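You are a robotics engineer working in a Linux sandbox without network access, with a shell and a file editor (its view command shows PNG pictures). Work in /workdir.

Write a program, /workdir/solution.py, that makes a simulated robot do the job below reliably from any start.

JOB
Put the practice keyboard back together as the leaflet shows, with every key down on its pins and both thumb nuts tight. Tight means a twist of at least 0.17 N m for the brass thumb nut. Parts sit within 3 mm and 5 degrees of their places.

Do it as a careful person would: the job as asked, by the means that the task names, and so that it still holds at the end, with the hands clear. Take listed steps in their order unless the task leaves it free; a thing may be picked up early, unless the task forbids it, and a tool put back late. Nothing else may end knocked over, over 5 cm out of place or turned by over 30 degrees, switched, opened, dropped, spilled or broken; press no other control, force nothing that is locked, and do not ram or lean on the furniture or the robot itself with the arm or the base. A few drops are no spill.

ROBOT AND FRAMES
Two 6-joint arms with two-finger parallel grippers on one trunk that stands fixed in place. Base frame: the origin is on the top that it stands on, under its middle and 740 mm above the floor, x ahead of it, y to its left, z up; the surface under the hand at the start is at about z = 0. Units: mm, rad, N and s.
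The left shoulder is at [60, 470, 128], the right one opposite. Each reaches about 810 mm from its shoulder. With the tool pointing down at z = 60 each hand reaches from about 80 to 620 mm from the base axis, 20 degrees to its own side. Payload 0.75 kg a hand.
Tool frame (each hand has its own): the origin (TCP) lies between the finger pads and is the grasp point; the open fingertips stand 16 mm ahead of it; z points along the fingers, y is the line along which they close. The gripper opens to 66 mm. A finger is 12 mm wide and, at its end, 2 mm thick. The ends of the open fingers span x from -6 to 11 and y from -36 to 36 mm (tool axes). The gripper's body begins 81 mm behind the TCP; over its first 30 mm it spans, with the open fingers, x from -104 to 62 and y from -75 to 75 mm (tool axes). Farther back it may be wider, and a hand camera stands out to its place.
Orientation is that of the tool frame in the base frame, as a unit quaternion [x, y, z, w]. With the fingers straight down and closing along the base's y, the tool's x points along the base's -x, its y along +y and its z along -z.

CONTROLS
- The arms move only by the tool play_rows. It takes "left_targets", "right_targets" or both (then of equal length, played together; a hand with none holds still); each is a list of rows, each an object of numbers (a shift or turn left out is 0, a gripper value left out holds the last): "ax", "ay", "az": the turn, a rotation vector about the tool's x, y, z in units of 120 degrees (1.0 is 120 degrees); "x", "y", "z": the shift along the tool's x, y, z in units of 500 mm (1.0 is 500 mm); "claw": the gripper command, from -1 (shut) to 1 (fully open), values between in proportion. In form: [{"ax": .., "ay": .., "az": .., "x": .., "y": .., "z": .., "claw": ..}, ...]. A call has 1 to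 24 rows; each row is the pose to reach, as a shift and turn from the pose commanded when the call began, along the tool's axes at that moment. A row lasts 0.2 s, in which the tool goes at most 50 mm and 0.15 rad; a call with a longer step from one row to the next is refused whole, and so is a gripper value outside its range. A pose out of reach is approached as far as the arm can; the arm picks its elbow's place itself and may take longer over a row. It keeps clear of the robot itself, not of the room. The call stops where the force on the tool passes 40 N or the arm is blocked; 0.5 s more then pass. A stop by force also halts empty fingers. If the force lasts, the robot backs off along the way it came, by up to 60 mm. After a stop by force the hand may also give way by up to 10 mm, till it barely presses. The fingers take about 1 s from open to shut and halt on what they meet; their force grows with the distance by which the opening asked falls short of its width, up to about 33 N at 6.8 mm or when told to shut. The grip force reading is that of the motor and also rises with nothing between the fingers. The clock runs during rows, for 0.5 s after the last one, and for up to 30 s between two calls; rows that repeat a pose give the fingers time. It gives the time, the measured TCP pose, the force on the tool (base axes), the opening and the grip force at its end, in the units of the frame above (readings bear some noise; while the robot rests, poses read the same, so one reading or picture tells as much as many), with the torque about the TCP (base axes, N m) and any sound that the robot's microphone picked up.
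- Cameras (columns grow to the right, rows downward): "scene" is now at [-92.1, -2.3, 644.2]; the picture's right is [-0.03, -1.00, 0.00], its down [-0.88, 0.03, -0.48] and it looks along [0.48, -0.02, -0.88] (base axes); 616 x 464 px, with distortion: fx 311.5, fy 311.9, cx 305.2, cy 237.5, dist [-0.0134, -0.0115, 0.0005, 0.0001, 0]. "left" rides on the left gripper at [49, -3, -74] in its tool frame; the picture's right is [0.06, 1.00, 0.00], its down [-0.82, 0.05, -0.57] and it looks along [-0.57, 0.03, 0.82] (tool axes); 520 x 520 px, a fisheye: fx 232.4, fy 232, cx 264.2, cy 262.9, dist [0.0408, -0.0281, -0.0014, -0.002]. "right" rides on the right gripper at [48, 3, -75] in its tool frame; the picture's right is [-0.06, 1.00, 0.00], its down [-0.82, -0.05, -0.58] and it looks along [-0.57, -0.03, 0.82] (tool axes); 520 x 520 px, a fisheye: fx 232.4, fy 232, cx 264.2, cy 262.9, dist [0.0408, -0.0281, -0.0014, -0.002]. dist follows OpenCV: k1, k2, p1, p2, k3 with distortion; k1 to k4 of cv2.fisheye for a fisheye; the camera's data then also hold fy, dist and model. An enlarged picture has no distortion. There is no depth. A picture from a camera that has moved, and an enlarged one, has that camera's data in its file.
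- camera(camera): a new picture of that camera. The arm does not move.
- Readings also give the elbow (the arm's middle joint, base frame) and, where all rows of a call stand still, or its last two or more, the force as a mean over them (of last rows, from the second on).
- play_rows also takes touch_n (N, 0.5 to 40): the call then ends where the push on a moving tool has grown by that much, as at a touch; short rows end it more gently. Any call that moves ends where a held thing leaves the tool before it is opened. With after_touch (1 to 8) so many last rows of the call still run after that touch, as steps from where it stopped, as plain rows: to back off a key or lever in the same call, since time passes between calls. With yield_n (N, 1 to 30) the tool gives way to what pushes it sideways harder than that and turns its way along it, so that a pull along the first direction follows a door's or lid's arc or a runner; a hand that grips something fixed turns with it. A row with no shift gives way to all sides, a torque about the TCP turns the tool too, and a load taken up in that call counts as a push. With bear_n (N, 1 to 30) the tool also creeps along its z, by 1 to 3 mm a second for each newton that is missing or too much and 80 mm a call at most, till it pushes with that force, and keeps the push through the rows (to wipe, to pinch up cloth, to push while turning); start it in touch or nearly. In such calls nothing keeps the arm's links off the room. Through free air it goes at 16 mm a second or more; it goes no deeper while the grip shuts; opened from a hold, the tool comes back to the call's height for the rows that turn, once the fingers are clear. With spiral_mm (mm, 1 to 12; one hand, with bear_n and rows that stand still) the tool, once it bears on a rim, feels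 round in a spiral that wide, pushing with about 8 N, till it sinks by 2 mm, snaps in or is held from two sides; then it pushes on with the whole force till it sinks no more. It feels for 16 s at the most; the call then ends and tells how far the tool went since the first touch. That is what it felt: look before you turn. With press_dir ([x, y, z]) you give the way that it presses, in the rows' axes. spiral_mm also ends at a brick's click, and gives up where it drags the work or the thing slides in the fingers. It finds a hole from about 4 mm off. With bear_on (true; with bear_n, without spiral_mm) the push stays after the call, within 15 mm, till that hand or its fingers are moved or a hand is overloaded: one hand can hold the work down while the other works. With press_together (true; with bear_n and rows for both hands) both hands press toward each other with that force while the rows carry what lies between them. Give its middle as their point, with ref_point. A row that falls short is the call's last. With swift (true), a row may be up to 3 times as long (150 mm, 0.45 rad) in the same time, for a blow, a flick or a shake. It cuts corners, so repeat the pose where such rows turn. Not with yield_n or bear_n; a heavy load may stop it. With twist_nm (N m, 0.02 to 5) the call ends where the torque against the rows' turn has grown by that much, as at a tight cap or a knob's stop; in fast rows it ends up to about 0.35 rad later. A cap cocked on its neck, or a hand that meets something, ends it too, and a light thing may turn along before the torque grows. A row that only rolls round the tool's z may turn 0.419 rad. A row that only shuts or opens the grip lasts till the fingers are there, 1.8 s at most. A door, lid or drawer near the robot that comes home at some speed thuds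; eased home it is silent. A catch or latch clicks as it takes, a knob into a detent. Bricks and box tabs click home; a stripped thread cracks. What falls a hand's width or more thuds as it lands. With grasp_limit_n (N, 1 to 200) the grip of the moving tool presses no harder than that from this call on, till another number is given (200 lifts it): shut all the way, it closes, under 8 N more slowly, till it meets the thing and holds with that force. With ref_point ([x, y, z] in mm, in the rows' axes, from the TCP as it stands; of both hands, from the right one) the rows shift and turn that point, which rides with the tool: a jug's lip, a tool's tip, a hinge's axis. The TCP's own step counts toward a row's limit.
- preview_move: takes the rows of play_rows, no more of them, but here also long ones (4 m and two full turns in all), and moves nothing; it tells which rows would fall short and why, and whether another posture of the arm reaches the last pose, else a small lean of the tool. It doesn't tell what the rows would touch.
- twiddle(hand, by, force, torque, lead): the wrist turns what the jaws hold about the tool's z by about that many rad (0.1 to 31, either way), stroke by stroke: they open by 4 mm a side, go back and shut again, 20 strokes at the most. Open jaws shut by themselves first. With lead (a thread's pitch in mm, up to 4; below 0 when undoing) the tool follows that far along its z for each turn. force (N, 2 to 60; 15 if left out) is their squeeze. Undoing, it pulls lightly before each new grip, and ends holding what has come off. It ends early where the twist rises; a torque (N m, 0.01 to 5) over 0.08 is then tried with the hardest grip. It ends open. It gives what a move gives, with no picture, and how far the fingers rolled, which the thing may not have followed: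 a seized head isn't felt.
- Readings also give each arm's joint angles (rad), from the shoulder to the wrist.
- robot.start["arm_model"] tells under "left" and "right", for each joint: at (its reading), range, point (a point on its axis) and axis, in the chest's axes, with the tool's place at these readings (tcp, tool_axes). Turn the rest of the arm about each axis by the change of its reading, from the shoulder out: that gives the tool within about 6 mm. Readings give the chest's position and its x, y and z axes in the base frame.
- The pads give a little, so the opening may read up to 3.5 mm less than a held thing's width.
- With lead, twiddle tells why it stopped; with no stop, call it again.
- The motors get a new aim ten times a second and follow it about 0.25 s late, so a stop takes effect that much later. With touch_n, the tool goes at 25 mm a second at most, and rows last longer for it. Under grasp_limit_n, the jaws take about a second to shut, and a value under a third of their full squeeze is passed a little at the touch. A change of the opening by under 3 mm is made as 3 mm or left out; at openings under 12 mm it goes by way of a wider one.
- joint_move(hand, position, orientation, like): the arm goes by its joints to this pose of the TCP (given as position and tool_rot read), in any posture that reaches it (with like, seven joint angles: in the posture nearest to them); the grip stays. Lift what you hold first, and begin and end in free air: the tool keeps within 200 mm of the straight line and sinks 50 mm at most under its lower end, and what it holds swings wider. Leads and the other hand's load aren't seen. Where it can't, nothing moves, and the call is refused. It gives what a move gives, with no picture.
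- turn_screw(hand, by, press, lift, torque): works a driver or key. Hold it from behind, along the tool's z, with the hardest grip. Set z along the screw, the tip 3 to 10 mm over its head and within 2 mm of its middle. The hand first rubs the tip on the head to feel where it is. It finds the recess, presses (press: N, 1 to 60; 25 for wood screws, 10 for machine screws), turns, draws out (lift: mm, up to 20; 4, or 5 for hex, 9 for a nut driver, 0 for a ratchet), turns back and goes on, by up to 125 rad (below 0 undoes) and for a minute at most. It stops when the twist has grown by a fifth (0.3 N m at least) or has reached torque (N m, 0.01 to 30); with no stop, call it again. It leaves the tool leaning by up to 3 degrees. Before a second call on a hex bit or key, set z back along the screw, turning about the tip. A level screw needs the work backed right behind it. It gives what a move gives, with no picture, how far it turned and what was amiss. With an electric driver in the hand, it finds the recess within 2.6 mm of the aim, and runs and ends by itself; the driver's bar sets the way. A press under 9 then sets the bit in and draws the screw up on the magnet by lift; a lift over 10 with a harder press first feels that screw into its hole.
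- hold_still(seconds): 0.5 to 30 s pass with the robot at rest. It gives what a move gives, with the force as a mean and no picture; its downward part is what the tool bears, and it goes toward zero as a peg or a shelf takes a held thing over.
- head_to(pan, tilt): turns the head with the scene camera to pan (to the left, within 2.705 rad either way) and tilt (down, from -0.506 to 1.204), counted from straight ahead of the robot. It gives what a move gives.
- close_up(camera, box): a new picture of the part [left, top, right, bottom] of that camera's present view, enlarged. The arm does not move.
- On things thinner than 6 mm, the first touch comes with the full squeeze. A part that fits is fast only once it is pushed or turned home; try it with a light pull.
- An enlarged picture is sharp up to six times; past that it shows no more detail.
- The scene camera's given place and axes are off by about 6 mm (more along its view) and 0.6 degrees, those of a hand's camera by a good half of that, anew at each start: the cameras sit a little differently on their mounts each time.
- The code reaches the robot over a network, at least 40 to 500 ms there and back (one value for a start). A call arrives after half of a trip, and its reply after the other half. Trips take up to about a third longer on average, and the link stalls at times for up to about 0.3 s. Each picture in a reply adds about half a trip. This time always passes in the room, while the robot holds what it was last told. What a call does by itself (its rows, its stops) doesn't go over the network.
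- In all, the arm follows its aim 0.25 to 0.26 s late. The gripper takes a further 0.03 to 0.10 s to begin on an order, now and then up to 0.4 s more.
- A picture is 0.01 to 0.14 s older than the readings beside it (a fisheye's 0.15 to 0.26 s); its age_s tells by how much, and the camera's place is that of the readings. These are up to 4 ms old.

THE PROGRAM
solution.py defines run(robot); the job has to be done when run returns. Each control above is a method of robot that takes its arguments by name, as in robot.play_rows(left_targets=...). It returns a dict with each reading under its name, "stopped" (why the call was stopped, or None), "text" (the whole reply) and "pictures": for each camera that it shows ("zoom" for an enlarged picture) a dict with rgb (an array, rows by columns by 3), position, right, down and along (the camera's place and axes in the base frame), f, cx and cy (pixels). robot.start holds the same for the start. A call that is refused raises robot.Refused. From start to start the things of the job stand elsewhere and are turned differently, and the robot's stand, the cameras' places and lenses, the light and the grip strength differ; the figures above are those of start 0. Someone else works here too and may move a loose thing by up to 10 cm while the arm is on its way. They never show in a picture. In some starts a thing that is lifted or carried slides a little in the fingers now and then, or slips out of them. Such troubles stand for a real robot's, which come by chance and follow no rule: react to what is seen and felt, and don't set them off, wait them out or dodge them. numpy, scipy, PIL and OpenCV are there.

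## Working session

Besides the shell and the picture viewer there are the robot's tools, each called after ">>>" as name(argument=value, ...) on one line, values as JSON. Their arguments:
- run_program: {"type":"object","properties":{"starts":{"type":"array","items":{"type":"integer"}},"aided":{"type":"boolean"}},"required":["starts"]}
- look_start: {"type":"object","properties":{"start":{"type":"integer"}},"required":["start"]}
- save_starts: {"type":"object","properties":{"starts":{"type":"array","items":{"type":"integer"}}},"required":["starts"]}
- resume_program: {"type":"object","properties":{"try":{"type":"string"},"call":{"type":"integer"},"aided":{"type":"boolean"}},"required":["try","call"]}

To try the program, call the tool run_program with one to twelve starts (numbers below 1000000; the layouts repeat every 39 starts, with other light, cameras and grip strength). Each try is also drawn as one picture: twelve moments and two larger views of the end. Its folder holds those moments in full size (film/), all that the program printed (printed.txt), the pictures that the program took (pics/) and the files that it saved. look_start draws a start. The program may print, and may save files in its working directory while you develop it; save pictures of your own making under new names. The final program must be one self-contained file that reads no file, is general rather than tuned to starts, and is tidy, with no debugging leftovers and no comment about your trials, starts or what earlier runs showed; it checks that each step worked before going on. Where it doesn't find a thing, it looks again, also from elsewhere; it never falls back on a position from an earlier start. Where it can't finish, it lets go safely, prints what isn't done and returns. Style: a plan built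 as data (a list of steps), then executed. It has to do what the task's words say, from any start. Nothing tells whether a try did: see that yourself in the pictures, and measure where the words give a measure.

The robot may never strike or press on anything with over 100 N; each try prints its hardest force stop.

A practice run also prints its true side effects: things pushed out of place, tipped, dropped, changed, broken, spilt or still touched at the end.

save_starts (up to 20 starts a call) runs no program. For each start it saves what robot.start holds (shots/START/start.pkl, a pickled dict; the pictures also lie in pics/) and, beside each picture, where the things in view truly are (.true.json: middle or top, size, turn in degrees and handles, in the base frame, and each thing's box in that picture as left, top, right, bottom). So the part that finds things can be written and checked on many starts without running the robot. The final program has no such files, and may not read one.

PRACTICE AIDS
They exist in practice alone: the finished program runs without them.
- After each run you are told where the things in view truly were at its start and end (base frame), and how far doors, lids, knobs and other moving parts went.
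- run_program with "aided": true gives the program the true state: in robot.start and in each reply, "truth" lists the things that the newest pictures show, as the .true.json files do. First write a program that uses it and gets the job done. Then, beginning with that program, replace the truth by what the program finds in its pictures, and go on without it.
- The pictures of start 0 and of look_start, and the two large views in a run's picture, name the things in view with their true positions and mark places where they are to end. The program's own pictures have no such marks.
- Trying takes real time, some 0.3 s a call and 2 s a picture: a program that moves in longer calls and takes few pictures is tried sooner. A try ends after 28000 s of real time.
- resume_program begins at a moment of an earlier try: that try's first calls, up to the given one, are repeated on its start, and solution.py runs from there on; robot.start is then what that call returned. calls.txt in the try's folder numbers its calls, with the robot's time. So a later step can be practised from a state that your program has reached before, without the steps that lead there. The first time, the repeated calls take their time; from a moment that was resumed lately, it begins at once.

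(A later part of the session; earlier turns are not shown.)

```bash
cd /workdir; cat src/a_geom.py src/b_shape.py src/c_parts.py
```

```text
"""Reassembles the practice keyboard in the order of its leaflet.

Every part and the key frame are known as small solid models.  Their poses are
measured by fitting the models' edges to the pictures of the head and hand
cameras; the soft arms are steered by those measurements.
"""
from collections import namedtuple
from functools import cache
from itertools import product
from operator import itemgetter

import cv2
import numpy as np
from scipy.linalg import eigvalsh
from scipy.optimize import least_squares, linprog
from scipy.spatial.transform import Rotation

# ---------------------------------------------------------------- geometry

X, Y, Z = np.eye(3)
first = itemgetter(0)


def turn(axis, degrees=None):
    """Rotation matrix about an axis by degrees, or of a rotation vector in rad."""
    vector = np.asarray(axis, float)
    if degrees is not None:
        vector = unit(vector) * np.radians(degrees)
    return cv2.Rodrigues(vector.reshape(3, 1).copy())[0]


def turn_vector(R):
    return Rotation.from_matrix(R).as_rotvec()


def unit(v):
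    v = np.asarray(v, float)
    return v / np.maximum(np.linalg.norm(v, axis=-1, keepdims=True), 1e-12)


def pose(p=(0, 0, 0), R=None):
    T = np.eye(4)
    T[:3, 3] = p
    if R is not None:
        T[:3, :3] = R
    return T


def inv(T):
    return pose(-T[:3, :3].T @ T[:3, 3], T[:3, :3].T)


def apply(T, points):
    return np.asarray(points, float) @ T[:3, :3].T + T[:3, 3]


def shifted(T, by):
    return pose(T[:3, 3] + by, T[:3, :3])


def nudged(T, step, pivot):
    """T after a shift step[:3] and a turn step[3:] about the pivot."""
    R = turn(step[3:])
    return pose(R @ (T[:3, 3] - pivot) + pivot + step[:3], R @ T[:3, :3])


def step_between(A, B, pivot=None):
    """The step with which nudged() takes A to B."""
    pivot = A[:3, 3] if pivot is None else pivot
    D = B @ inv(A)
    return np.r_[apply(D, pivot) - pivot, turn_vector(D[:3, :3])]


def apart(A, B):
    """Distance in mm and angle in degrees between two poses."""
    step = step_between(A, B)
    return np.linalg.norm(step[:3]), np.degrees(np.linalg.norm(step[3:]))


def blend(A, B, share):
    return nudged(A, step_between(A, B) * share, A[:3, 3])


def heading(v):
    return np.degrees(np.arctan2(v[1], v[0]))


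def spread(mm, degrees):
    """Standard deviations of a pose: three shifts and three turns."""
    return np.r_[np.broadcast_to(mm, 3), np.radians(np.broadcast_to(degrees, 3))]


class View:
    """One picture with its lens, the pose of its camera and the grippers as they stood when it was taken."""

    def __init__(self, picture):
        axes = np.array([picture['right'], picture['down'], picture['along']], float).T
        u, _, vt = np.linalg.svd(axes)
        self.T, self.grippers = pose(picture['position'], u @ vt), []
        self.f = np.array([picture['f'], picture.get('fy', picture['f'])], float)
        self.c = np.array([picture['cx'], picture['cy']], float)
        self.model = picture.get('model')
        self.k = picture.get('dist')
        self.rgb = np.asarray(picture['rgb'])
        self.size = np.array(self.rgb.shape[1::-1])
        self.log = np.log(cv2.GaussianBlur(self.rgb.astype(np.float32), (0, 0), 0.7) + 14)

    def _bend(self, r):
        k, r2 = self.k, r * r
        if self.model == 'fisheye':
            return 1 + r2 * (k[0] + r2 * (k[1] + r2 * (k[2] + r2 * k[3])))
        return 1 + r2 * (k[0] + r2 * k[1])

    def _skew(self, p):
        r2 = np.sum(p * p, -1, keepdims=True)
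        t = np.array([self.k[3], self.k[2]])
        return 2 * p * (p @ t)[..., None] + r2 * t

    def project(self, points):
        q = (np.asarray(points, float) - self.T[:3, 3]) @ self.T[:3, :3]
        if self.model == 'fisheye':
            r = np.hypot(q[..., 0], q[..., 1])
            angle = np.minimum(np.arctan2(r, q[..., 2]), 1.5)
            p = q[..., :2] * (angle * self._bend(angle) / np.maximum(r, 1e-9))[..., None]
        else:
            p = np.clip(q[..., :2] / np.maximum(q[..., 2:], 1e-3), -20, 20)
            if self.model:
                r = np.minimum(np.linalg.norm(p, axis=-1), 1.6)
                p = p * self._bend(r)[..., None] + self._skew(p)
        return p * self.f + self.c

    def rays(self, pixels):
        bent = (np.asarray(pixels, float) - self.c) / self.f
        p = bent
        if self.model:
            for _ in range(6):
                r = np.minimum(np.linalg.norm(p, axis=-1), 1.5)
                p = (bent if self.model == 'fisheye' else bent - self._skew(p)) / self._bend(r)[..., None]
        if self.model == 'fisheye':
            angle = np.linalg.norm(p, axis=-1, keepdims=True)
            d = np.concatenate([unit(p) * np.sin(angle), np.cos(angle)], -1)
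        else:
            d = unit(np.concatenate([p, np.ones_like(p[..., :1])], -1))
        return d @ self.T[:3, :3].T

    def on_level(self, pixels, z):
        d = self.rays(pixels)
        return self.T[:3, 3] + d * ((z - self.T[2, 3]) / np.minimum(d[..., 2:], -1e-3))

    def shows(self, pixels, margin=2):
        inside = np.all((pixels > margin) & (pixels < self.size - 1 - margin), -1)
        if self.model == 'fisheye':
            inside &= np.linalg.norm(pixels - self.c, axis=-1) < self.size[0] / 2 - 6 - margin
        return inside

    def colours(self, pixels):
        """Log colours at pixels of shape (n, m, 2)."""
        grid = np.asarray(pixels, np.float32)
        return cv2.remap(self.log, grid[..., 0], grid[..., 1], cv2.INTER_LINEAR, borderMode=cv2.BORDER_REPLICATE)


# ------------------------------------------------------------ solid models

PAINT = {
    'wood': (201, 180, 137), 'ivory': (232, 229, 219), 'ebony': (49, 48, 49), 'lead': (150, 152, 156),
    'hole': (60, 48, 30), 'pit': (32, 20, 16), 'walnut': (103, 77, 66), 'felt': (135, 56, 58), 'green': (54, 79, 61),
    'brass': (150, 117, 55), 'steel': (130, 92, 78), 'mat': (110, 110, 110), 'table': (182, 156, 116),
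    'crimson': (137, 63, 66), 'dowel': (185, 150, 112), 'robot': (44, 44, 45), 'paper': (190, 188, 184),
    'red': (179, 110, 107), 'orange': (219, 156, 126), 'yellow': (227, 204, 125), 'leaf': (116, 152, 118),
    'teal': (110, 160, 158), 'blue': (110, 127, 176), 'purple': (146, 132, 168), 'pink': (221, 158, 177),
}
SIDE_SHADE = 0.52

Solid = namedtuple('Solid', 'corners round top side sharp')


def box(x, y, z, top, side=None, sharp=1.0, taper=None):
    """A block between the limits x, y and z; taper gives other limits x and y at its upper end.

    sharp weighs its edges in a fit.
    """
    ends = ((x, y), taper or (x, y))
    corners = [[[(sorted(ends[k][0])[i], sorted(ends[k][1])[j], z[k]) for k in (0, 1)] for j in (0, 1)] for i in (0, 1)]
    return Solid(np.array(corners, float), False, top, side or top, sharp)


def rod(x, y, radius, z, top, side=None, sharp=1.0):
    """An upright cylinder."""
    return box((x - radius, x + radius), (y - radius, y + radius), z, top, side, sharp)._replace(round=True)


def within(corners, share):
    """Points at these shares of the way through a block, along each of its axes."""
    weights = np.stack([1 - share, share], -1)
    return np.einsum('ni,nj,nk,ijkc->nc', *weights.transpose(1, 0, 2), corners)


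class Shape:
    """Blocks and upright cylinders, with sample points along their edges."""

    def __init__(self, solids):
        self.solids = solids
        corners = np.array([s.corners for s in solids])
        self.round = np.array([s.round for s in solids])
        self.paint = np.array([[PAINT[s.side], PAINT[s.top]] for s in solids], float)
        self.sharp = np.array([s.sharp for s in solids])
        self.centre = corners.mean((1, 2, 3))
        self.radius = (corners[:, 1, 0, 0, 0] - corners[:, 0, 0, 0, 0]) / 2
        faces = np.stack([corners.take(end, axis).reshape(-1, 4, 3) for axis in (1, 2, 3) for end in (0, 1)], 1)
        normals = unit(np.cross(faces[:, :, 3] - faces[:, :, 0], faces[:, :, 2] - faces[:, :, 1]))
        self.normals = normals * np.sign(np.sum(normals * (faces.mean(2) - self.centre[:, None]), 2))[..., None]
        self.levels = np.sum(self.normals * faces.mean(2), 2)
        self.low, self.high = corners.min((1, 2, 3)), corners.max((1, 2, 3))
        self.bounds = np.array([self.low.min(0), self.high.max(0)])
        self.corners = np.array([[self.bounds[i, 0], self.bounds[j, 1], self.bounds[k, 2]]
                                 for i in (0, 1) for j in (0, 1) for k in (0, 1)])
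        self.middle = self.bounds.mean(0)
        rows = [row for i in range(len(solids)) if solids[i].sharp for row in self._edge_samples(i)]
        self.owner, self.edge, self.points, self.along, self.face_a, self.face_b = (
            map(np.array, zip(*rows)) if rows else [None] * 6)

    def _edge_samples(self, i):
        corners = self.solids[i].corners
        size = np.ptp(corners.reshape(8, 3), axis=0)
        ends = (1,) if size[2] < 0.3 else (0, 1)
        if self.round[i]:
            count = int(max(10, size[0] * 2))
            for a in np.arange(count) * 2 * np.pi / count:
                out = np.array([np.cos(a), np.sin(a), 0])
                for e in ends:
                    point = self.centre[i] + self.radius[i] * out + (e - 0.5) * size[2] * Z
                    yield i, 12 + e, point, np.cross(Z, out), out, (2 * e - 1) * Z
            for height in np.arange(0.75, size[2], 1.5):
                yield from ((i, 14 + e, self.centre[i] + (height - size[2] / 2) * Z, Z, 0 * Z, 0 * Z) for e in (0, 1))
            return
        for axis in np.flatnonzero(size >= 1):
            b, c = (axis + 1) % 3, (axis + 2) % 3
            count = int(np.clip(size[axis] / 1.2, 3, 12 + size[axis] / 3))
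            for e, (sb, sc) in enumerate(((0, 0), (0, 1), (1, 0), (1, 1))):
                share = np.zeros((count, 3))
                share[:, axis], share[:, b], share[:, c] = (np.arange(count) + 0.8) / (count + 0.6), sb, sc
                if axis == 2 or share[0, 2] in ends:
                    points = within(corners, share)
                    along, one, two = unit(points[1] - points[0]), self.normals[i, 2 * b + sb], self.normals[i, 2 * c + sc]
                    yield from ((i, 4 * axis + e, point, along, one, two) for point in points)

    def edge_points(self, eye):
        """Edge samples as seen from eye, and which of them face it."""
        points = self.points.copy()
        sight = eye - points
        facing = (np.sum(sight * self.face_a, 1) > 0) | (np.sum(sight * self.face_b, 1) > 0)
        rim = np.flatnonzero(self.edge >= 14)
        radius = self.radius[self.owner[rim]]
        flat = sight[rim] * [1, 1, 0]
        cos = np.minimum(radius / np.maximum(np.linalg.norm(flat, axis=1), 1e-6), 1)
        sin = np.sqrt(1 - cos ** 2) * (2 * self.edge[rim] - 29)
        points[rim] += radius[:, None] * (cos[:, None] * unit(flat) + sin[:, None] * np.cross(Z, unit(flat)))
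        facing[rim] = cos < 0.5
        return points, facing

    def skin(self, spacing):
        """Points all over the surface."""
        found = []
        for solid in self.solids:
            size = np.ptp(solid.corners.reshape(8, 3), axis=0)
            if size[2] > 0.3:
                share = np.stack(np.meshgrid(*(np.linspace(0, 1, int(s / spacing) + 2) for s in size)), -1).reshape(-1, 3)
                share = share[(np.abs(share - 0.5) == 0.5).any(1)]
                if solid.round:
                    share[:, :2] = 0.5 + (share[:, :2] - 0.5) / np.maximum(1, 2 * np.hypot(*(share[:, :2] - 0.5).T))[:, None]
                found.append(within(solid.corners, share))
        return np.vstack(found)

    def patches(self, spacing):
        """Points on the outside of the shape, with their normals and the names of their paints."""
        found = []
        for axis in range(3):
            lines = [np.linspace(lo, hi, 2 * int((hi - lo) / spacing + 1) + 1)[1::2] for lo, hi in self.bounds.T]
            lines[axis] = self.middle[axis]
            grid = np.stack(np.meshgrid(*lines), -1).reshape(-1, 3)
            for eye in self.middle + 1e4 * np.outer((1, -1), np.eye(3)[axis]):
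                rays = unit(grid - eye)
                depth, solid, normal = self.hit(eye, rays)
                found += [(eye + d * ray, n, self.solids[i].top if n[2] > 0.9 else self.solids[i].side)
                          for d, ray, i, n in zip(depth, rays, solid, normal) if d < np.inf]
        return [np.array(column) for column in zip(*found)]

    def distance(self, points, far=25.0):
        """How far each point lies outside the shape, negative inside; exact before a face, and at most far."""
        result = np.full(len(points), far)
        near = np.flatnonzero(np.all((points > self.bounds[0] - far) & (points < self.bounds[1] + far), 1))
        if len(near):
            p = points[near]
            close = np.all((self.low < p.max(0) + far) & (self.high > p.min(0) - far), 1)
            over = self.normals[close].transpose(1, 0, 2) @ p.T - self.levels[close].T[..., None]
            rods = close & self.round
            over[:4, self.round[close]] = np.linalg.norm(p[:, :2] - self.centre[rods, None, :2], axis=2) - self.radius[rods, None]
            result[near] = over.max(0).min(0, initial=far)
        return result

    def hit(self, eye, rays):
        """Distance, solid and face normal where each ray first meets the shape."""
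        depth, solid, normal = np.full(len(rays), np.inf), np.zeros(len(rays), int), np.zeros((len(rays), 3))
        slope = 1 / np.where(np.abs(rays) < 1e-9, 1e-9, rays)
        a, b = (self.bounds[0] - eye) * slope, (self.bounds[1] - eye) * slope
        near = np.flatnonzero(np.maximum(np.minimum(a, b).max(1), 0) < np.maximum(a, b).min(1))
        if not len(near):
            return depth, solid, normal
        d = rays[near]
        pace = self.normals.transpose(1, 0, 2) @ d.T
        pace[np.abs(pace) < 1e-9] = 1e-9
        t = (self.levels - self.normals @ eye).T[..., None] / pace
        enter, leave = np.where(pace < 0, t, -np.inf), np.where(pace > 0, t, np.inf)
        if self.round.any():
            centre = self.centre[self.round, :2] - eye[:2]
            flat = np.maximum(np.sum(d[:, :2] ** 2, 1), 1e-12)
            closest = centre @ d[:, :2].T / flat
            room = closest ** 2 - (np.sum(centre ** 2, 1) - self.radius[self.round] ** 2)[:, None] / flat
            half = np.where(room > 0, np.sqrt(np.abs(room)), -1)
            enter[:4, self.round], leave[:4, self.round] = closest - half, closest + half
        t = enter.max(0)
        t[(t >= leave.min(0)) | (t <= 0)] = np.inf
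        nearest, rows = t.argmin(0), np.arange(len(near))
        depth[near], solid[near] = t[nearest, rows], nearest
        normal[near] = self.normals[nearest, enter[:, nearest, rows].argmax(0)]
        return depth, solid, normal


def trace(world, eye, rays):
    """Distance, body, solid and log colour of what each ray meets in a list of (shape, pose)."""
    depth = np.full(len(rays), np.inf)
    body, solid = np.full(len(rays), -1), np.zeros(len(rays), int)
    colour = np.tile(np.array(PAINT['table'], float), (len(rays), 1))
    for index, (shape, T) in enumerate(world):
        t, which, normal = shape.hit(apply(inv(T), eye), rays @ T[:3, :3])
        won = np.flatnonzero(t < depth)
        depth[won], body[won], solid[won] = t[won], index, which[won]
        light = SIDE_SHADE + (1 - SIDE_SHADE) * np.clip(normal[won] @ T[2, :3], 0, 1)
        colour[won] = shape.paint[which[won], (normal[won, 2] > 0.9).astype(int)] * light[:, None]
    return depth, body, solid, np.log(colour + 14)


# --------------------------------------------------------------- the parts
# The frame's origin lies on the table under the middle of the balance pin row; its x runs from the
# key fronts to the key tails and its y toward the low notes.  A key's origin is the lower end of its
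# balance hole, any other part's the middle of its underside; x runs along each part.

PITCH = 23.5
TAILS = ([PITCH + PITCH * 3 / 5 * (4.5 - i) for i in range(5)]
         + [PITCH - PITCH * 4 / 7 * (i + 0.5) for i in range(7)] + [-3.5 * PITCH])
WHITE_NOTES, BLACK_NOTES = (0, 2, 4, 5, 7, 9, 11, 12), (1, 3, 6, 8, 10)
DOTS = ('red', 'orange', 'yellow', 'leaf', 'teal', 'blue', 'purple', 'pink')
MAT_TOP, BASE_TOP, KEY_SEAT, KEY_HEIGHT, PIN_TOP = 8.0, 28.0, 39.8, 20.0, 77.5
SIDE_Y, CHEEK_X, DOWEL_TOP, SLAT_X, SLOT_TOP = 107.0, -67.0, 56.0, -135.9, 43.7
STUD_X, POST_TOP, STUD_TOP, RAIL_HEIGHT, NUT_HEIGHT = 29.9, 64.5, 88.9, 12.0, 12.5


def frame_shape():
    solids = [box((-145.7, 96.3), (-121.1, 121.1), (16, BASE_TOP), 'walnut', sharp=0.4),
              box((-135, 86), (-111, 111), (0, 16), 'pit', sharp=0),
              box((-124, -53.5), (-94.1, 94.1), (BASE_TOP, 31), 'felt'),
              box((-3.9, 6.1), (-94, 94), (BASE_TOP, KEY_SEAT), 'wood'),
              box((70.1, 90.1), (-94, 94), (BASE_TOP, 39.6), 'green')]
    solids += [rod(0, y, 1.6, (KEY_SEAT, PIN_TOP - 1.5), 'steel', sharp=0.4) for y in TAILS]
    solids += [rod(-104, (3.5 - i) * PITCH, 1.6, (31, 45), 'steel', sharp=0.2) for i in range(8)]
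    solids += [rod(-66, TAILS[note], 1.6, (31, 45), 'steel', sharp=0.2) for note in BLACK_NOTES]
    for s in (1, -1):
        wall, end = sorted((97.4 * s, 111.5 * s)), sorted((106 * s, 111.5 * s))
        solids += [rod(STUD_X, s * SIDE_Y, 5.65, (BASE_TOP, POST_TOP), 'brass'),
                   rod(STUD_X, s * SIDE_Y, 2.35, (POST_TOP, STUD_TOP), 'brass'),
                   rod(CHEEK_X - 36, s * SIDE_Y, 3, (BASE_TOP, DOWEL_TOP - 2), 'dowel'),
                   rod(CHEEK_X + 36, s * SIDE_Y, 3, (BASE_TOP, DOWEL_TOP - 2), 'dowel'),
                   box((SLAT_X - 7.4, SLAT_X - 4.5), wall, (BASE_TOP, SLOT_TOP), 'brass', sharp=0.6),
                   box((SLAT_X + 4.5, SLAT_X + 7.4), wall, (BASE_TOP, SLOT_TOP), 'brass', sharp=0.6),
                   box((SLAT_X - 4.5, SLAT_X + 4.5), end, (BASE_TOP, SLOT_TOP), 'brass', sharp=0.6)]
    return Shape(solids)


def key_tail(half, start):
    return [box((start, 92), (-half, half), (0, KEY_HEIGHT), 'wood'),
            box((-3.05, 3.05), (-2.22, 2.22), (KEY_HEIGHT, KEY_HEIGHT + 0.02), 'hole', sharp=2),
            box((-3.05, 3.05), (-2.22, 2.22), (-0.02, 0), 'hole', sharp=2),
            box((62.3, 89.7), (-4.85, 4.85), (KEY_HEIGHT, 26.6), 'lead', sharp=0.25)]


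def white_key_shape(index):
    note = WHITE_NOTES[index]
    head = (3.5 - index) * PITCH - TAILS[note]
    half = ((PITCH if note == 12 else PITCH * 3 / 5 if note < 5 else PITCH * 4 / 7) - 1) / 2
    return Shape(key_tail(half, -10.1) + [
        box((-80, -10.1), (-half, half), (0, KEY_HEIGHT), 'ivory', 'wood'),
        box((-128, -80), (head - 11.25, head + 11.25), (0, KEY_HEIGHT), 'ivory', 'wood'),
        rod(-110.1, head, 8.35, (KEY_HEIGHT, KEY_HEIGHT + 0.05), DOTS[index], sharp=2)])


def black_key_shape():
    return Shape(key_tail(6.2, -12) + [
        box((-78, -12), (-6.2, 6.2), (0, 10.8), 'wood'),
        box((-78, -12), (-6.2, 6.2), (10.8, 21.5), 'ebony'),
        box((-76, -13), (-5, 5), (21.5, 31), 'ebony', sharp=0.6)])


def bored(solid, holes, radius):
    """A solid with dark through holes at these x."""
    top = solid.corners[..., 2].max()
    return Shape([solid] + [rod(x, 0, radius, z, 'pit', sharp=2) for x in holes for z in ((top, top + 0.02), (-0.02, 0))])


FRAME = frame_shape()
WHITE_KEYS = [white_key_shape(i) for i in range(8)]
BLACK_KEY = black_key_shape()
CHEEK = bored(box((-59, 59), (-11, 11), (0, 34), 'walnut'), (-36, 36), 3.45)
SLAT = Shape([box((-105, 105), (-4, 4), (0, 26), 'walnut')])
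RAIL = bored(box((-116, 116), (-9, 9), (0, RAIL_HEIGHT), 'crimson'), (-SIDE_Y, SIDE_Y), 3.5)
MAT = Shape([box((-172, 172), (-429.5, 429.5), (0, MAT_TOP), 'mat', 'wood')])
TRAY = Shape([box((x, x + 2), (-111, 111), (MAT_TOP, 13), 'wood', sharp=0) for x in (-161, -146)])
LEAFLET = Shape([box((0, 170), (-211, 211), (0, 268), 'paper', sharp=0, taper=((149, 160), (-211, 211)))])
NUT = bored(rod(0, 0, 11.6, (0, NUT_HEIGHT), 'brass'), (0,), 3.05)


class Kind:
    """One sort of part: its model, where and how deep the fingers may take it, and the turns that leave it alike."""

    def __init__(self, name, shape, stations=(), depths=(), alike=(), spacing=6, turn_step=4):
        self.name, self.shape, self.stations, self.depths, self.turn_step = name, shape, stations, depths, turn_step
        self.round = shape.round[0]
        self.alike = [pose(shape.middle, R) @ pose(-shape.middle) for R in (np.eye(3), *alike)]
        self.patches, self.skin = shape.patches(spacing), shape.skin(spacing)
        names, counts = np.unique(self.patches[2], return_counts=True)
        self.paints = names[counts > 0.08 * counts.sum()]


HALF_TURNS = [turn(axis, 180) for axis in (Z, X, Y)]
NUT_TURNS = [turn(Z, a) @ R for R in (np.eye(3), turn(X, 180)) for a in range(0, 360, 30)][1:]
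KEY_FRAME = Kind('key frame', FRAME, spacing=12, turn_step=6)
KEYS = [Kind(f'white key {name}', shape, (-40, -28, -62, 25, 45), (12, 7))
        for name, shape in zip(('C', 'D', 'E', 'F', 'G', 'A', 'B', 'top C'), WHITE_KEYS)]
BLACK = Kind('black key', BLACK_KEY, (-40, -28, -62, 25, 45), (8.5,))
CHEEKS = Kind('cheek', CHEEK, (0, -18, 18, -36, 36), (12, 8), HALF_TURNS, turn_step=6)
FRONT_SLAT = Kind('front slat', SLAT, (0, -25, 25, -50, 50), (12, 6), HALF_TURNS, turn_step=3)
RED_RAIL = Kind('red rail', RAIL, (0, -25, 25, -50, 50), (6.5,), HALF_TURNS[:1], turn_step=3)
NUTS = Kind('thumb nut', NUT, (0,), (8,), NUT_TURNS, spacing=2.5, turn_step=15)

# Where a part belongs in the frame; the points of its underside that meet its pins, dowels, slots or studs, and how
# high above its place they do so; how far off it may then be, in mm, and how hard it may be pushed, in N.
Place = namedtuple('Place', 'name kind pose guides entry play press')


def key_place(kind, note, name=None):
    guides = np.outer((0, -66 if note in BLACK_NOTES else -104), X)
    return Place(name or kind.name, kind, pose((0, TAILS[note], KEY_SEAT)), guides, PIN_TOP - KEY_SEAT, 0.9, 1.5)


WHITE_PLACES = [key_place(kind, note) for kind, note in zip(KEYS, WHITE_NOTES)]
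BLACK_PLACES = [key_place(BLACK, note, f'black key {name} sharp') for note, name in zip(BLACK_NOTES, 'CDFGA')]
SIDES = (('left', SIDE_Y), ('right', -SIDE_Y))
CHEEK_PLACES = [Place(f'{side} cheek', CHEEKS, pose((CHEEK_X, y, BASE_TOP)), np.outer((-36, 36), X), DOWEL_TOP - BASE_TOP, 0.6, 4)
                for side, y in SIDES]
SLAT_PLACE = Place('front slat', FRONT_SLAT, pose((SLAT_X, 0, BASE_TOP), turn(Z, 90)), np.outer((-102, 102), X),
                   SLOT_TOP - BASE_TOP, 0.7, 3)
RAIL_PLACE = Place('red rail', RED_RAIL, pose((STUD_X, 0, POST_TOP), turn(Z, 90)), np.outer((-SIDE_Y, SIDE_Y), X),
                   STUD_TOP - POST_TOP, 0.8, 3)
NUT_PLACES = [Place(f'{side} thumb nut', NUTS, pose((STUD_X, y, POST_TOP + RAIL_HEIGHT)), np.zeros((1, 3)),
                    STUD_TOP - POST_TOP - RAIL_HEIGHT, 0.5, 3) for side, y in SIDES]
PLACES = WHITE_PLACES + BLACK_PLACES + CHEEK_PLACES + [SLAT_PLACE, RAIL_PLACE] + NUT_PLACES
```

```bash
cd /workdir; cat src/cg_grip.py src/d_fit.py src/e_kin.py
```

```text
# -------------------------------------------------------------- the gripper
# In the tool frame.  A finger's origin lies on the tool's axis when the fingers are shut.

TIP = np.array([2.5, 0.0, 16.0])
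OPEN = 66.0


def finger_shape(s):
    tip, mid, root = (((x0, x1), (s * y0, s * y1)) for x0, x1, y0, y1 in
                      ((-3, 8, 0.5, 2.6), (-22, 17.7, 5, 24), (-31, 28, 6, 31)))
    return Shape([box(*mid, (-34, 16), 'robot', taper=tip),
                  box(*root, (-52, -34), 'robot', sharp=0, taper=mid),
                  box(*root, (-84, -52), 'robot', sharp=0)])


FINGERS = {s: finger_shape(s) for s in (1, -1)}
PALM = Shape([box((-32, 32), (-76, 76), (-112, -81), 'robot', sharp=0),
              box((-106, -30), (-26, 26), (-142, -88), 'robot', sharp=0),
              box((-32, 32), (-32, 32), (-215, -112), 'robot', sharp=0)])
LENS = Shape([box((30, 64), (-13, 13), (-102, -74), 'robot', sharp=0)])
FINGER_SKIN = {s: np.vstack([shape.skin(12), shape.skin(3)[shape.skin(3)[:, 2] > -6]]) for s, shape in FINGERS.items()}
PALM_SKIN = np.vstack([PALM.skin(20), LENS.skin(13)])
STAND = Shape([rod(0, 0, 53, (0, 30), 'robot', sharp=0),
               box((-36, 36), (-36, 36), (30, 400), 'robot', sharp=0, taper=((-110, -40), (-30, 30))),
               rod(60, 470, 108, (0, 25), 'robot', sharp=0), rod(60, -470, 108, (0, 25), 'robot', sharp=0),
               rod(60, 470, 72, (25, 170), 'robot', sharp=0), rod(60, -470, 72, (25, 170), 'robot', sharp=0)])


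def gripper(T, gap):
    """The bodies of a gripper at the pose T."""
    return [(FINGERS[s], T @ pose(s * gap / 2 * Y)) for s in (1, -1)] + [(PALM, T), (LENS, T)]


def gripper_skin(gap):
    return np.vstack([FINGER_SKIN[s] + s * gap / 2 * Y for s in (1, -1)] + [PALM_SKIN])


def clearance(points, bodies, far=25.0):
    """Least distance, up to far, from these points to the bodies and the table."""
    low, high = points.min(0) - far, points.max(0) + far
    least = min(far, points[:, 2].min())
    for shape, T in bodies:
        corners = apply(T, shape.corners)
        if np.all(corners.min(0) < high) and np.all(corners.max(0) > low):
            least = min(least, shape.distance(apply(inv(T), points), far).min())
    return least


# ------------------------------------------------------------ edge fitting

RANDOM = np.random.default_rng(0)
DARK = np.log(70)


class Edges:
    """The edge samples that one view should show of the world's first bodies, with the contrast across each."""

    def __init__(self, view, world, bodies, pitch=5.0, limit=900):
        self.view = view
        eye = view.T[:3, 3]
        found = []
        for index, (shape, T) in enumerate(world[:bodies]):
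            points, facing = shape.edge_points(apply(inv(T), eye))
            pixels = view.project(apply(T, points))
            keep = np.flatnonzero(facing & view.shows(pixels, 4))
            cell = (pixels[keep] // pitch).astype(np.int64)
            tag = ((shape.owner[keep] * 16 + shape.edge[keep]) * 512 + cell[:, 0]) * 512 + cell[:, 1]
            keep = keep[np.unique(tag, return_index=True)[1]]
            found.append((np.full(len(keep), index), keep, shape.owner[keep], apply(T, points[keep]),
                          shape.along[keep] @ T[:3, :3].T, shape.sharp[shape.owner[keep]]))
        body, sample, owner, points, along, sharp = (np.concatenate(column) for column in zip(*found))
        keep = np.sort(RANDOM.permutation(len(body))[:3 * limit])
        body, sample, owner, points, along, sharp = (c[keep] for c in (body, sample, owner, points, along, sharp))
        pixels = view.project(points)
        tangent = unit(view.project(points + 0.2 * along) - pixels)
        normal = tangent[:, ::-1] * [-1, 1]
        sides = view.rays(np.concatenate([pixels - 1.2 * normal, pixels + 1.2 * normal]))
        depth, met, solid, colour = (a.reshape(2, len(body), *a.shape[1:]) for a in trace(world, eye, sides))
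        distance = np.linalg.norm(points - eye, axis=1)
        slack = 1.0 + 5 * distance / view.f[0]
        own = (met == body) & (solid == owner)
        contrast = colour[1] - colour[0]
        strength = np.linalg.norm(contrast, axis=1)
        good = own.any(0) & (own | (depth > distance - slack)).all(0) & (depth > distance - 3 * slack).all(0) & (strength > 0.2)
        keep = np.flatnonzero(good)
        keep = np.sort(keep[RANDOM.permutation(len(keep))[:limit]])
        self.body, self.sample, self.points, self.pixels = body[keep], sample[keep], points[keep], pixels[keep]
        sharp = sharp * np.where(colour.max((0, 2)) < DARK, 0.1, 1)
        self.tangent, self.normal, self.sharp = tangent[keep], normal[keep], sharp[keep]
        self.contrast, self.strength = unit(contrast[keep]), strength[keep]
        self.scale = distance[keep] / view.f[0]
        self.slope = np.stack([np.sum((view.project(self.points + 0.1 * axis) - self.pixels) * self.normal, 1) * 10
                               for axis in np.eye(3)], 1)

    def __len__(self):
        return len(self.body)

    def jacobian(self, pivot):
        """Pixels that each sample moves across its edge for a step of its body."""
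        return np.hstack([self.slope, np.cross(self.points - pivot, self.slope)])

    def profiles(self, reach):
        """Contrast of the expected kind at each whole pixel across each edge, out to reach."""
        if not len(self):
            return np.zeros((0, 2 * reach + 1))
        offsets = np.arange(-reach - 1, reach + 2)
        line = self.pixels[:, None] + offsets[None, :, None] * self.normal[:, None]
        colours = sum(self.view.colours(line + t * self.tangent[:, None]) for t in (-1.3, 0, 1.3)) / 3
        change = colours[:, 2:] - colours[:, :-2]
        along = np.maximum(np.einsum('nsc,nc->ns', change, self.contrast), 0)
        likeness = along / (np.linalg.norm(change, axis=2) + 1e-3)
        return along * likeness ** 2 * self.view.shows(line[:, 1:-1], 1)

    def support(self, profiles):
        """Profiles as a share, from 0 to 1, of a convincing edge."""
        return 1 - np.exp(-(profiles / (0.05 + 0.1 * self.strength[:, None])) ** 1.5)

    def match(self, reach):
        """Offset in pixels to the picture's edge at each sample, and how convincing it is."""
        profiles = self.profiles(reach + 1)
        left, mid, right = profiles[:, :-2], profiles[:, 1:-1], profiles[:, 2:]
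        offsets = np.arange(-reach, reach + 1)
        merit = np.sqrt(mid) * ((mid >= left) & (mid > right)) / (1 + (offsets / (0.6 * reach)) ** 2)
        rows, best = np.arange(len(self)), merit.argmax(1)
        a, b, c = left[rows, best], mid[rows, best], right[rows, best]
        fine = np.clip(0.5 * (c - a) / np.maximum(2 * b - a - c, 1e-6), -0.5, 0.5)
        return offsets[best] + fine, self.support(b[:, None])[:, 0] * (merit[rows, best] > 0)


def search_step(edge_sets, pivot, sigma, rounds=6, count=500):
    """The step within the spread sigma that lays most samples on edges, by a shrinking random search."""
    J = np.vstack([e.jacobian(pivot) for e in edge_sets]) * sigma
    reach = int(np.clip(2.5 * np.percentile(np.linalg.norm(J, axis=1), 80), 4, 70))
    support = np.vstack([e.support(e.profiles(reach)) * e.sharp[:, None] for e in edge_sets]).astype(np.float32)
    support[:, [0, -1]] = 0
    base = np.arange(len(J))[:, None] * support.shape[1]
    steps, width = np.zeros((1, 6)), 1.0
    for _ in range(rounds):
        blur = max(0.7, 0.1 * reach * width)
        soft = cv2.GaussianBlur(cv2.dilate(support, np.ones((1, 2 * int(blur / 2) + 1))), (2 * int(2.5 * blur) + 1, 1), blur)
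        parents = steps[RANDOM.integers(len(steps), size=count)]
        steps = np.vstack([steps, parents + width * RANDOM.normal(size=(count, 6))])
        at = np.clip(np.rint(J @ steps.T) + reach, 0, 2 * reach).astype(int)
        merit = soft.ravel()[base + at].mean(0)
        merit *= 1 - 0.006 * np.sum(steps ** 2, 1)
        steps = steps[np.argsort(-merit)[:12]]
        width *= 0.52
    return steps[0] * sigma


Fit = namedtuple('Fit', 'motion score count')


def fit(views, moved, still, sigma, pivot, searches=1, limit=700, reaches=(5, 3, 2, 2)):
    """The motion that lays the edges of the moved bodies, taken as one, on those of the pictures.

    sigma is the spread of that motion about the pivot.  The score is the share of the edges that were found; that of
    a single part is low as well if those edges leave it free to slide or turn some way.
    """
    total = np.zeros(6)

    def edges_now(most):
        placed = [(shape, nudged(T, total, pivot)) for shape, T in moved] + still
        return [e for e in (Edges(view, placed + view.grippers, len(moved), limit=most) for view in views) if len(e)]

    def advanced(step):
        return np.r_[total[:3] + step[:3], turn_vector(turn(step[3:]) @ turn(total[3:]))]

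    score, count = 0.0, 0
    for attempt in range(searches):
        sets = edges_now(min(limit, 400 // len(views)))
        if sets:
            total = advanced(search_step(sets, pivot + total[:3], sigma * 0.4 ** attempt))
    for reach in reaches:
        sets = edges_now(limit)
        if not sets:
            break
        J = np.vstack([e.jacobian(pivot + total[:3]) for e in sets])
        offset, belief = (np.concatenate(c) for c in zip(*(e.match(reach) for e in sets)))
        sharp = np.concatenate([e.sharp for e in sets])
        noise = np.concatenate([np.hypot(0.45, 0.12 / e.scale) for e in sets])
        step = np.zeros(6)
        for tolerance in (0.7 * reach, 0.4 * reach, 0.25 * reach, 0.25 * reach):
            miss = offset - J @ step
            weight = sharp * belief / (1 + (miss / np.maximum(tolerance, noise)) ** 2) ** 2 / noise ** 2 / 6
            information = J.T @ (J * weight[:, None]) + np.diag(sigma ** -2.0)
            step = np.linalg.solve(information, J.T @ (weight * offset) - total / sigma ** 2)
        total = advanced(step)
        miss = offset - J @ step
        found = belief * np.exp(-0.5 * (miss / (2 * noise)) ** 2)
        score = np.sum(sharp * found) / np.sum(sharp)
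        if len(moved) == 1 and moved[0][0] not in (FRAME, MAT):
            told, offered = (J.T @ (J * (share * sharp / noise ** 2 / 6)[:, None]) + np.diag(spread(2, 4) ** -2) for share in (found, 1))
            score = min(score, 0.12 + 2.5 * eigvalsh(told, offered)[0])
        count = len(J)
    return Fit(nudged(np.eye(4), total, pivot), score, count)


def best_fit(views, moved, still, sigma, pivot, enough, tries):
    """The best of up to so many fits, each with a search of its own; ends at a score that is enough."""
    best = Fit(np.eye(4), 0.0, 0)
    for attempt in range(tries):
        result = fit(views, moved, still, sigma * (1 + 0.25 * attempt), pivot, searches=2 + (attempt > 0))
        if result.count >= 12 and result.score > best.score:
            best = result
        if best.score > enough:
            break
    return best


# -------------------------------------------------------------- kinematics

JOINTS = [0, 1, 3, 4, 5, 6]
DOWN = np.diag([-1.0, 1.0, -1.0])


def about_y(angle):
    c, s = np.cos(angle), np.sin(angle)
    return np.array([[c, 0, s], [0, 1, 0], [-s, 0, c]])


def about_z(angle):
    c, s = np.cos(angle), np.sin(angle)
    return np.array([[c, -s, 0], [s, c, 0], [0, 0, 1]])


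class Chain:
    """Kinematics of one arm as its motors read it: waist, shoulder, elbow, forearm roll, wrist and roll."""

    def __init__(self, start, side):
        model = start['arm_model'][side]
        points, at = np.array(model['point'])[JOINTS], np.array(model['at'])[JOINTS]
        self.side, self.sign = side, 1 if side == 'left' else -1
        self.range = np.array(model['range'])[JOINTS]
        self.shoulder = points[1] + start['chest position']
        self.upper, self.fore, self.hand = np.linalg.norm(np.diff([*points[[1, 2, 4]], model['tcp']], axis=0), axis=1)
        rise = points[2] - points[1]
        self.crook = np.arctan2(rise @ about_z(-self.sign * at[0])[:, 0], rise[2]) - at[1]

    def forward(self, q):
        """The tool's pose, and the points and axes of the joints."""
        waist = about_z(-self.sign * q[0])
        elbow = self.shoulder + self.upper * (waist @ about_y(q[1] + self.crook))[:, 2]
        fore = waist @ about_y(q[1] + q[2]) @ about_z(-self.sign * q[3])
        wrist = elbow + self.fore * fore[:, 2]
        R = fore @ about_y(q[4]) @ about_z(-self.sign * q[5])
        points = np.array([self.shoulder, self.shoulder, elbow, wrist, wrist, wrist])
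        axes = np.array([-self.sign * Z, waist[:, 1], waist[:, 1], -self.sign * fore[:, 2], fore[:, 1], -self.sign * R[:, 2]])
        return pose(wrist + self.hand * R[:, 2], R), points, axes

    def pose(self, q):
        return self.forward(q)[0]

    def jacobian(self, q):
        T, points, axes = self.forward(q)
        return T, np.vstack([np.cross(axes, T[:3, 3] - points).T, axes.T])

    def solve(self, T, near=None):
        """Joint angles for a tool pose with the elbow up and the wrist bent down, or None beyond reach."""
        to_wrist = T[:3, 3] - self.hand * T[:3, 2] - self.shoulder
        span = np.linalg.norm(to_wrist)
        cos = (span ** 2 - self.upper ** 2 - self.fore ** 2) / (2 * self.upper * self.fore)
        if abs(cos) > 1:
            return None
        bend, swing = np.arccos(cos), np.arctan2(to_wrist[1], to_wrist[0])
        lean = np.arccos(to_wrist[2] / span) - np.arctan2(self.fore * np.sin(bend), self.upper + self.fore * cos)
        W = (about_z(swing) @ about_y(lean + bend)).T @ T[:3, :3]
        q = np.array([-self.sign * swing, lean - self.crook, bend + self.crook, -self.sign * np.arctan2(W[1, 2], W[0, 2]),
                      np.arccos(np.clip(W[2, 2], -1, 1)), -self.sign * np.arctan2(W[2, 1], -W[2, 0])])
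        if near is not None:
            q[[3, 5]] += 2 * np.pi * np.rint((near - q)[[3, 5]] / (2 * np.pi))
        return q

    def room(self, q):
        """How far in rad the joints are from a limit, a straight elbow or a straight wrist."""
        if q is None:
            return -1.0
        return min(np.min(q - self.range[:, 0]), np.min(self.range[:, 1] - q), q[2] - self.crook, q[4] - 0.15)

    def angles(self, reply):
        """Joint angles from a reading, sharpened by the finer reading of the tool's place."""
        q = np.array(reply[self.side + '_joint angles'])[JOINTS]
        T, J = self.jacobian(q)
        seen = pose(reply[self.side + '_position'], Rotation.from_quat(reply[self.side + '_tool_rot']).as_matrix())
        weight = np.r_[[1 / 0.1] * 3, [1 / 0.0007] * 3]
        A = np.vstack([J * weight[:, None], np.eye(6) / 0.0004])
        return q + np.linalg.lstsq(A, np.r_[step_between(T, seen) * weight, np.zeros(6)], rcond=None)[0]
```

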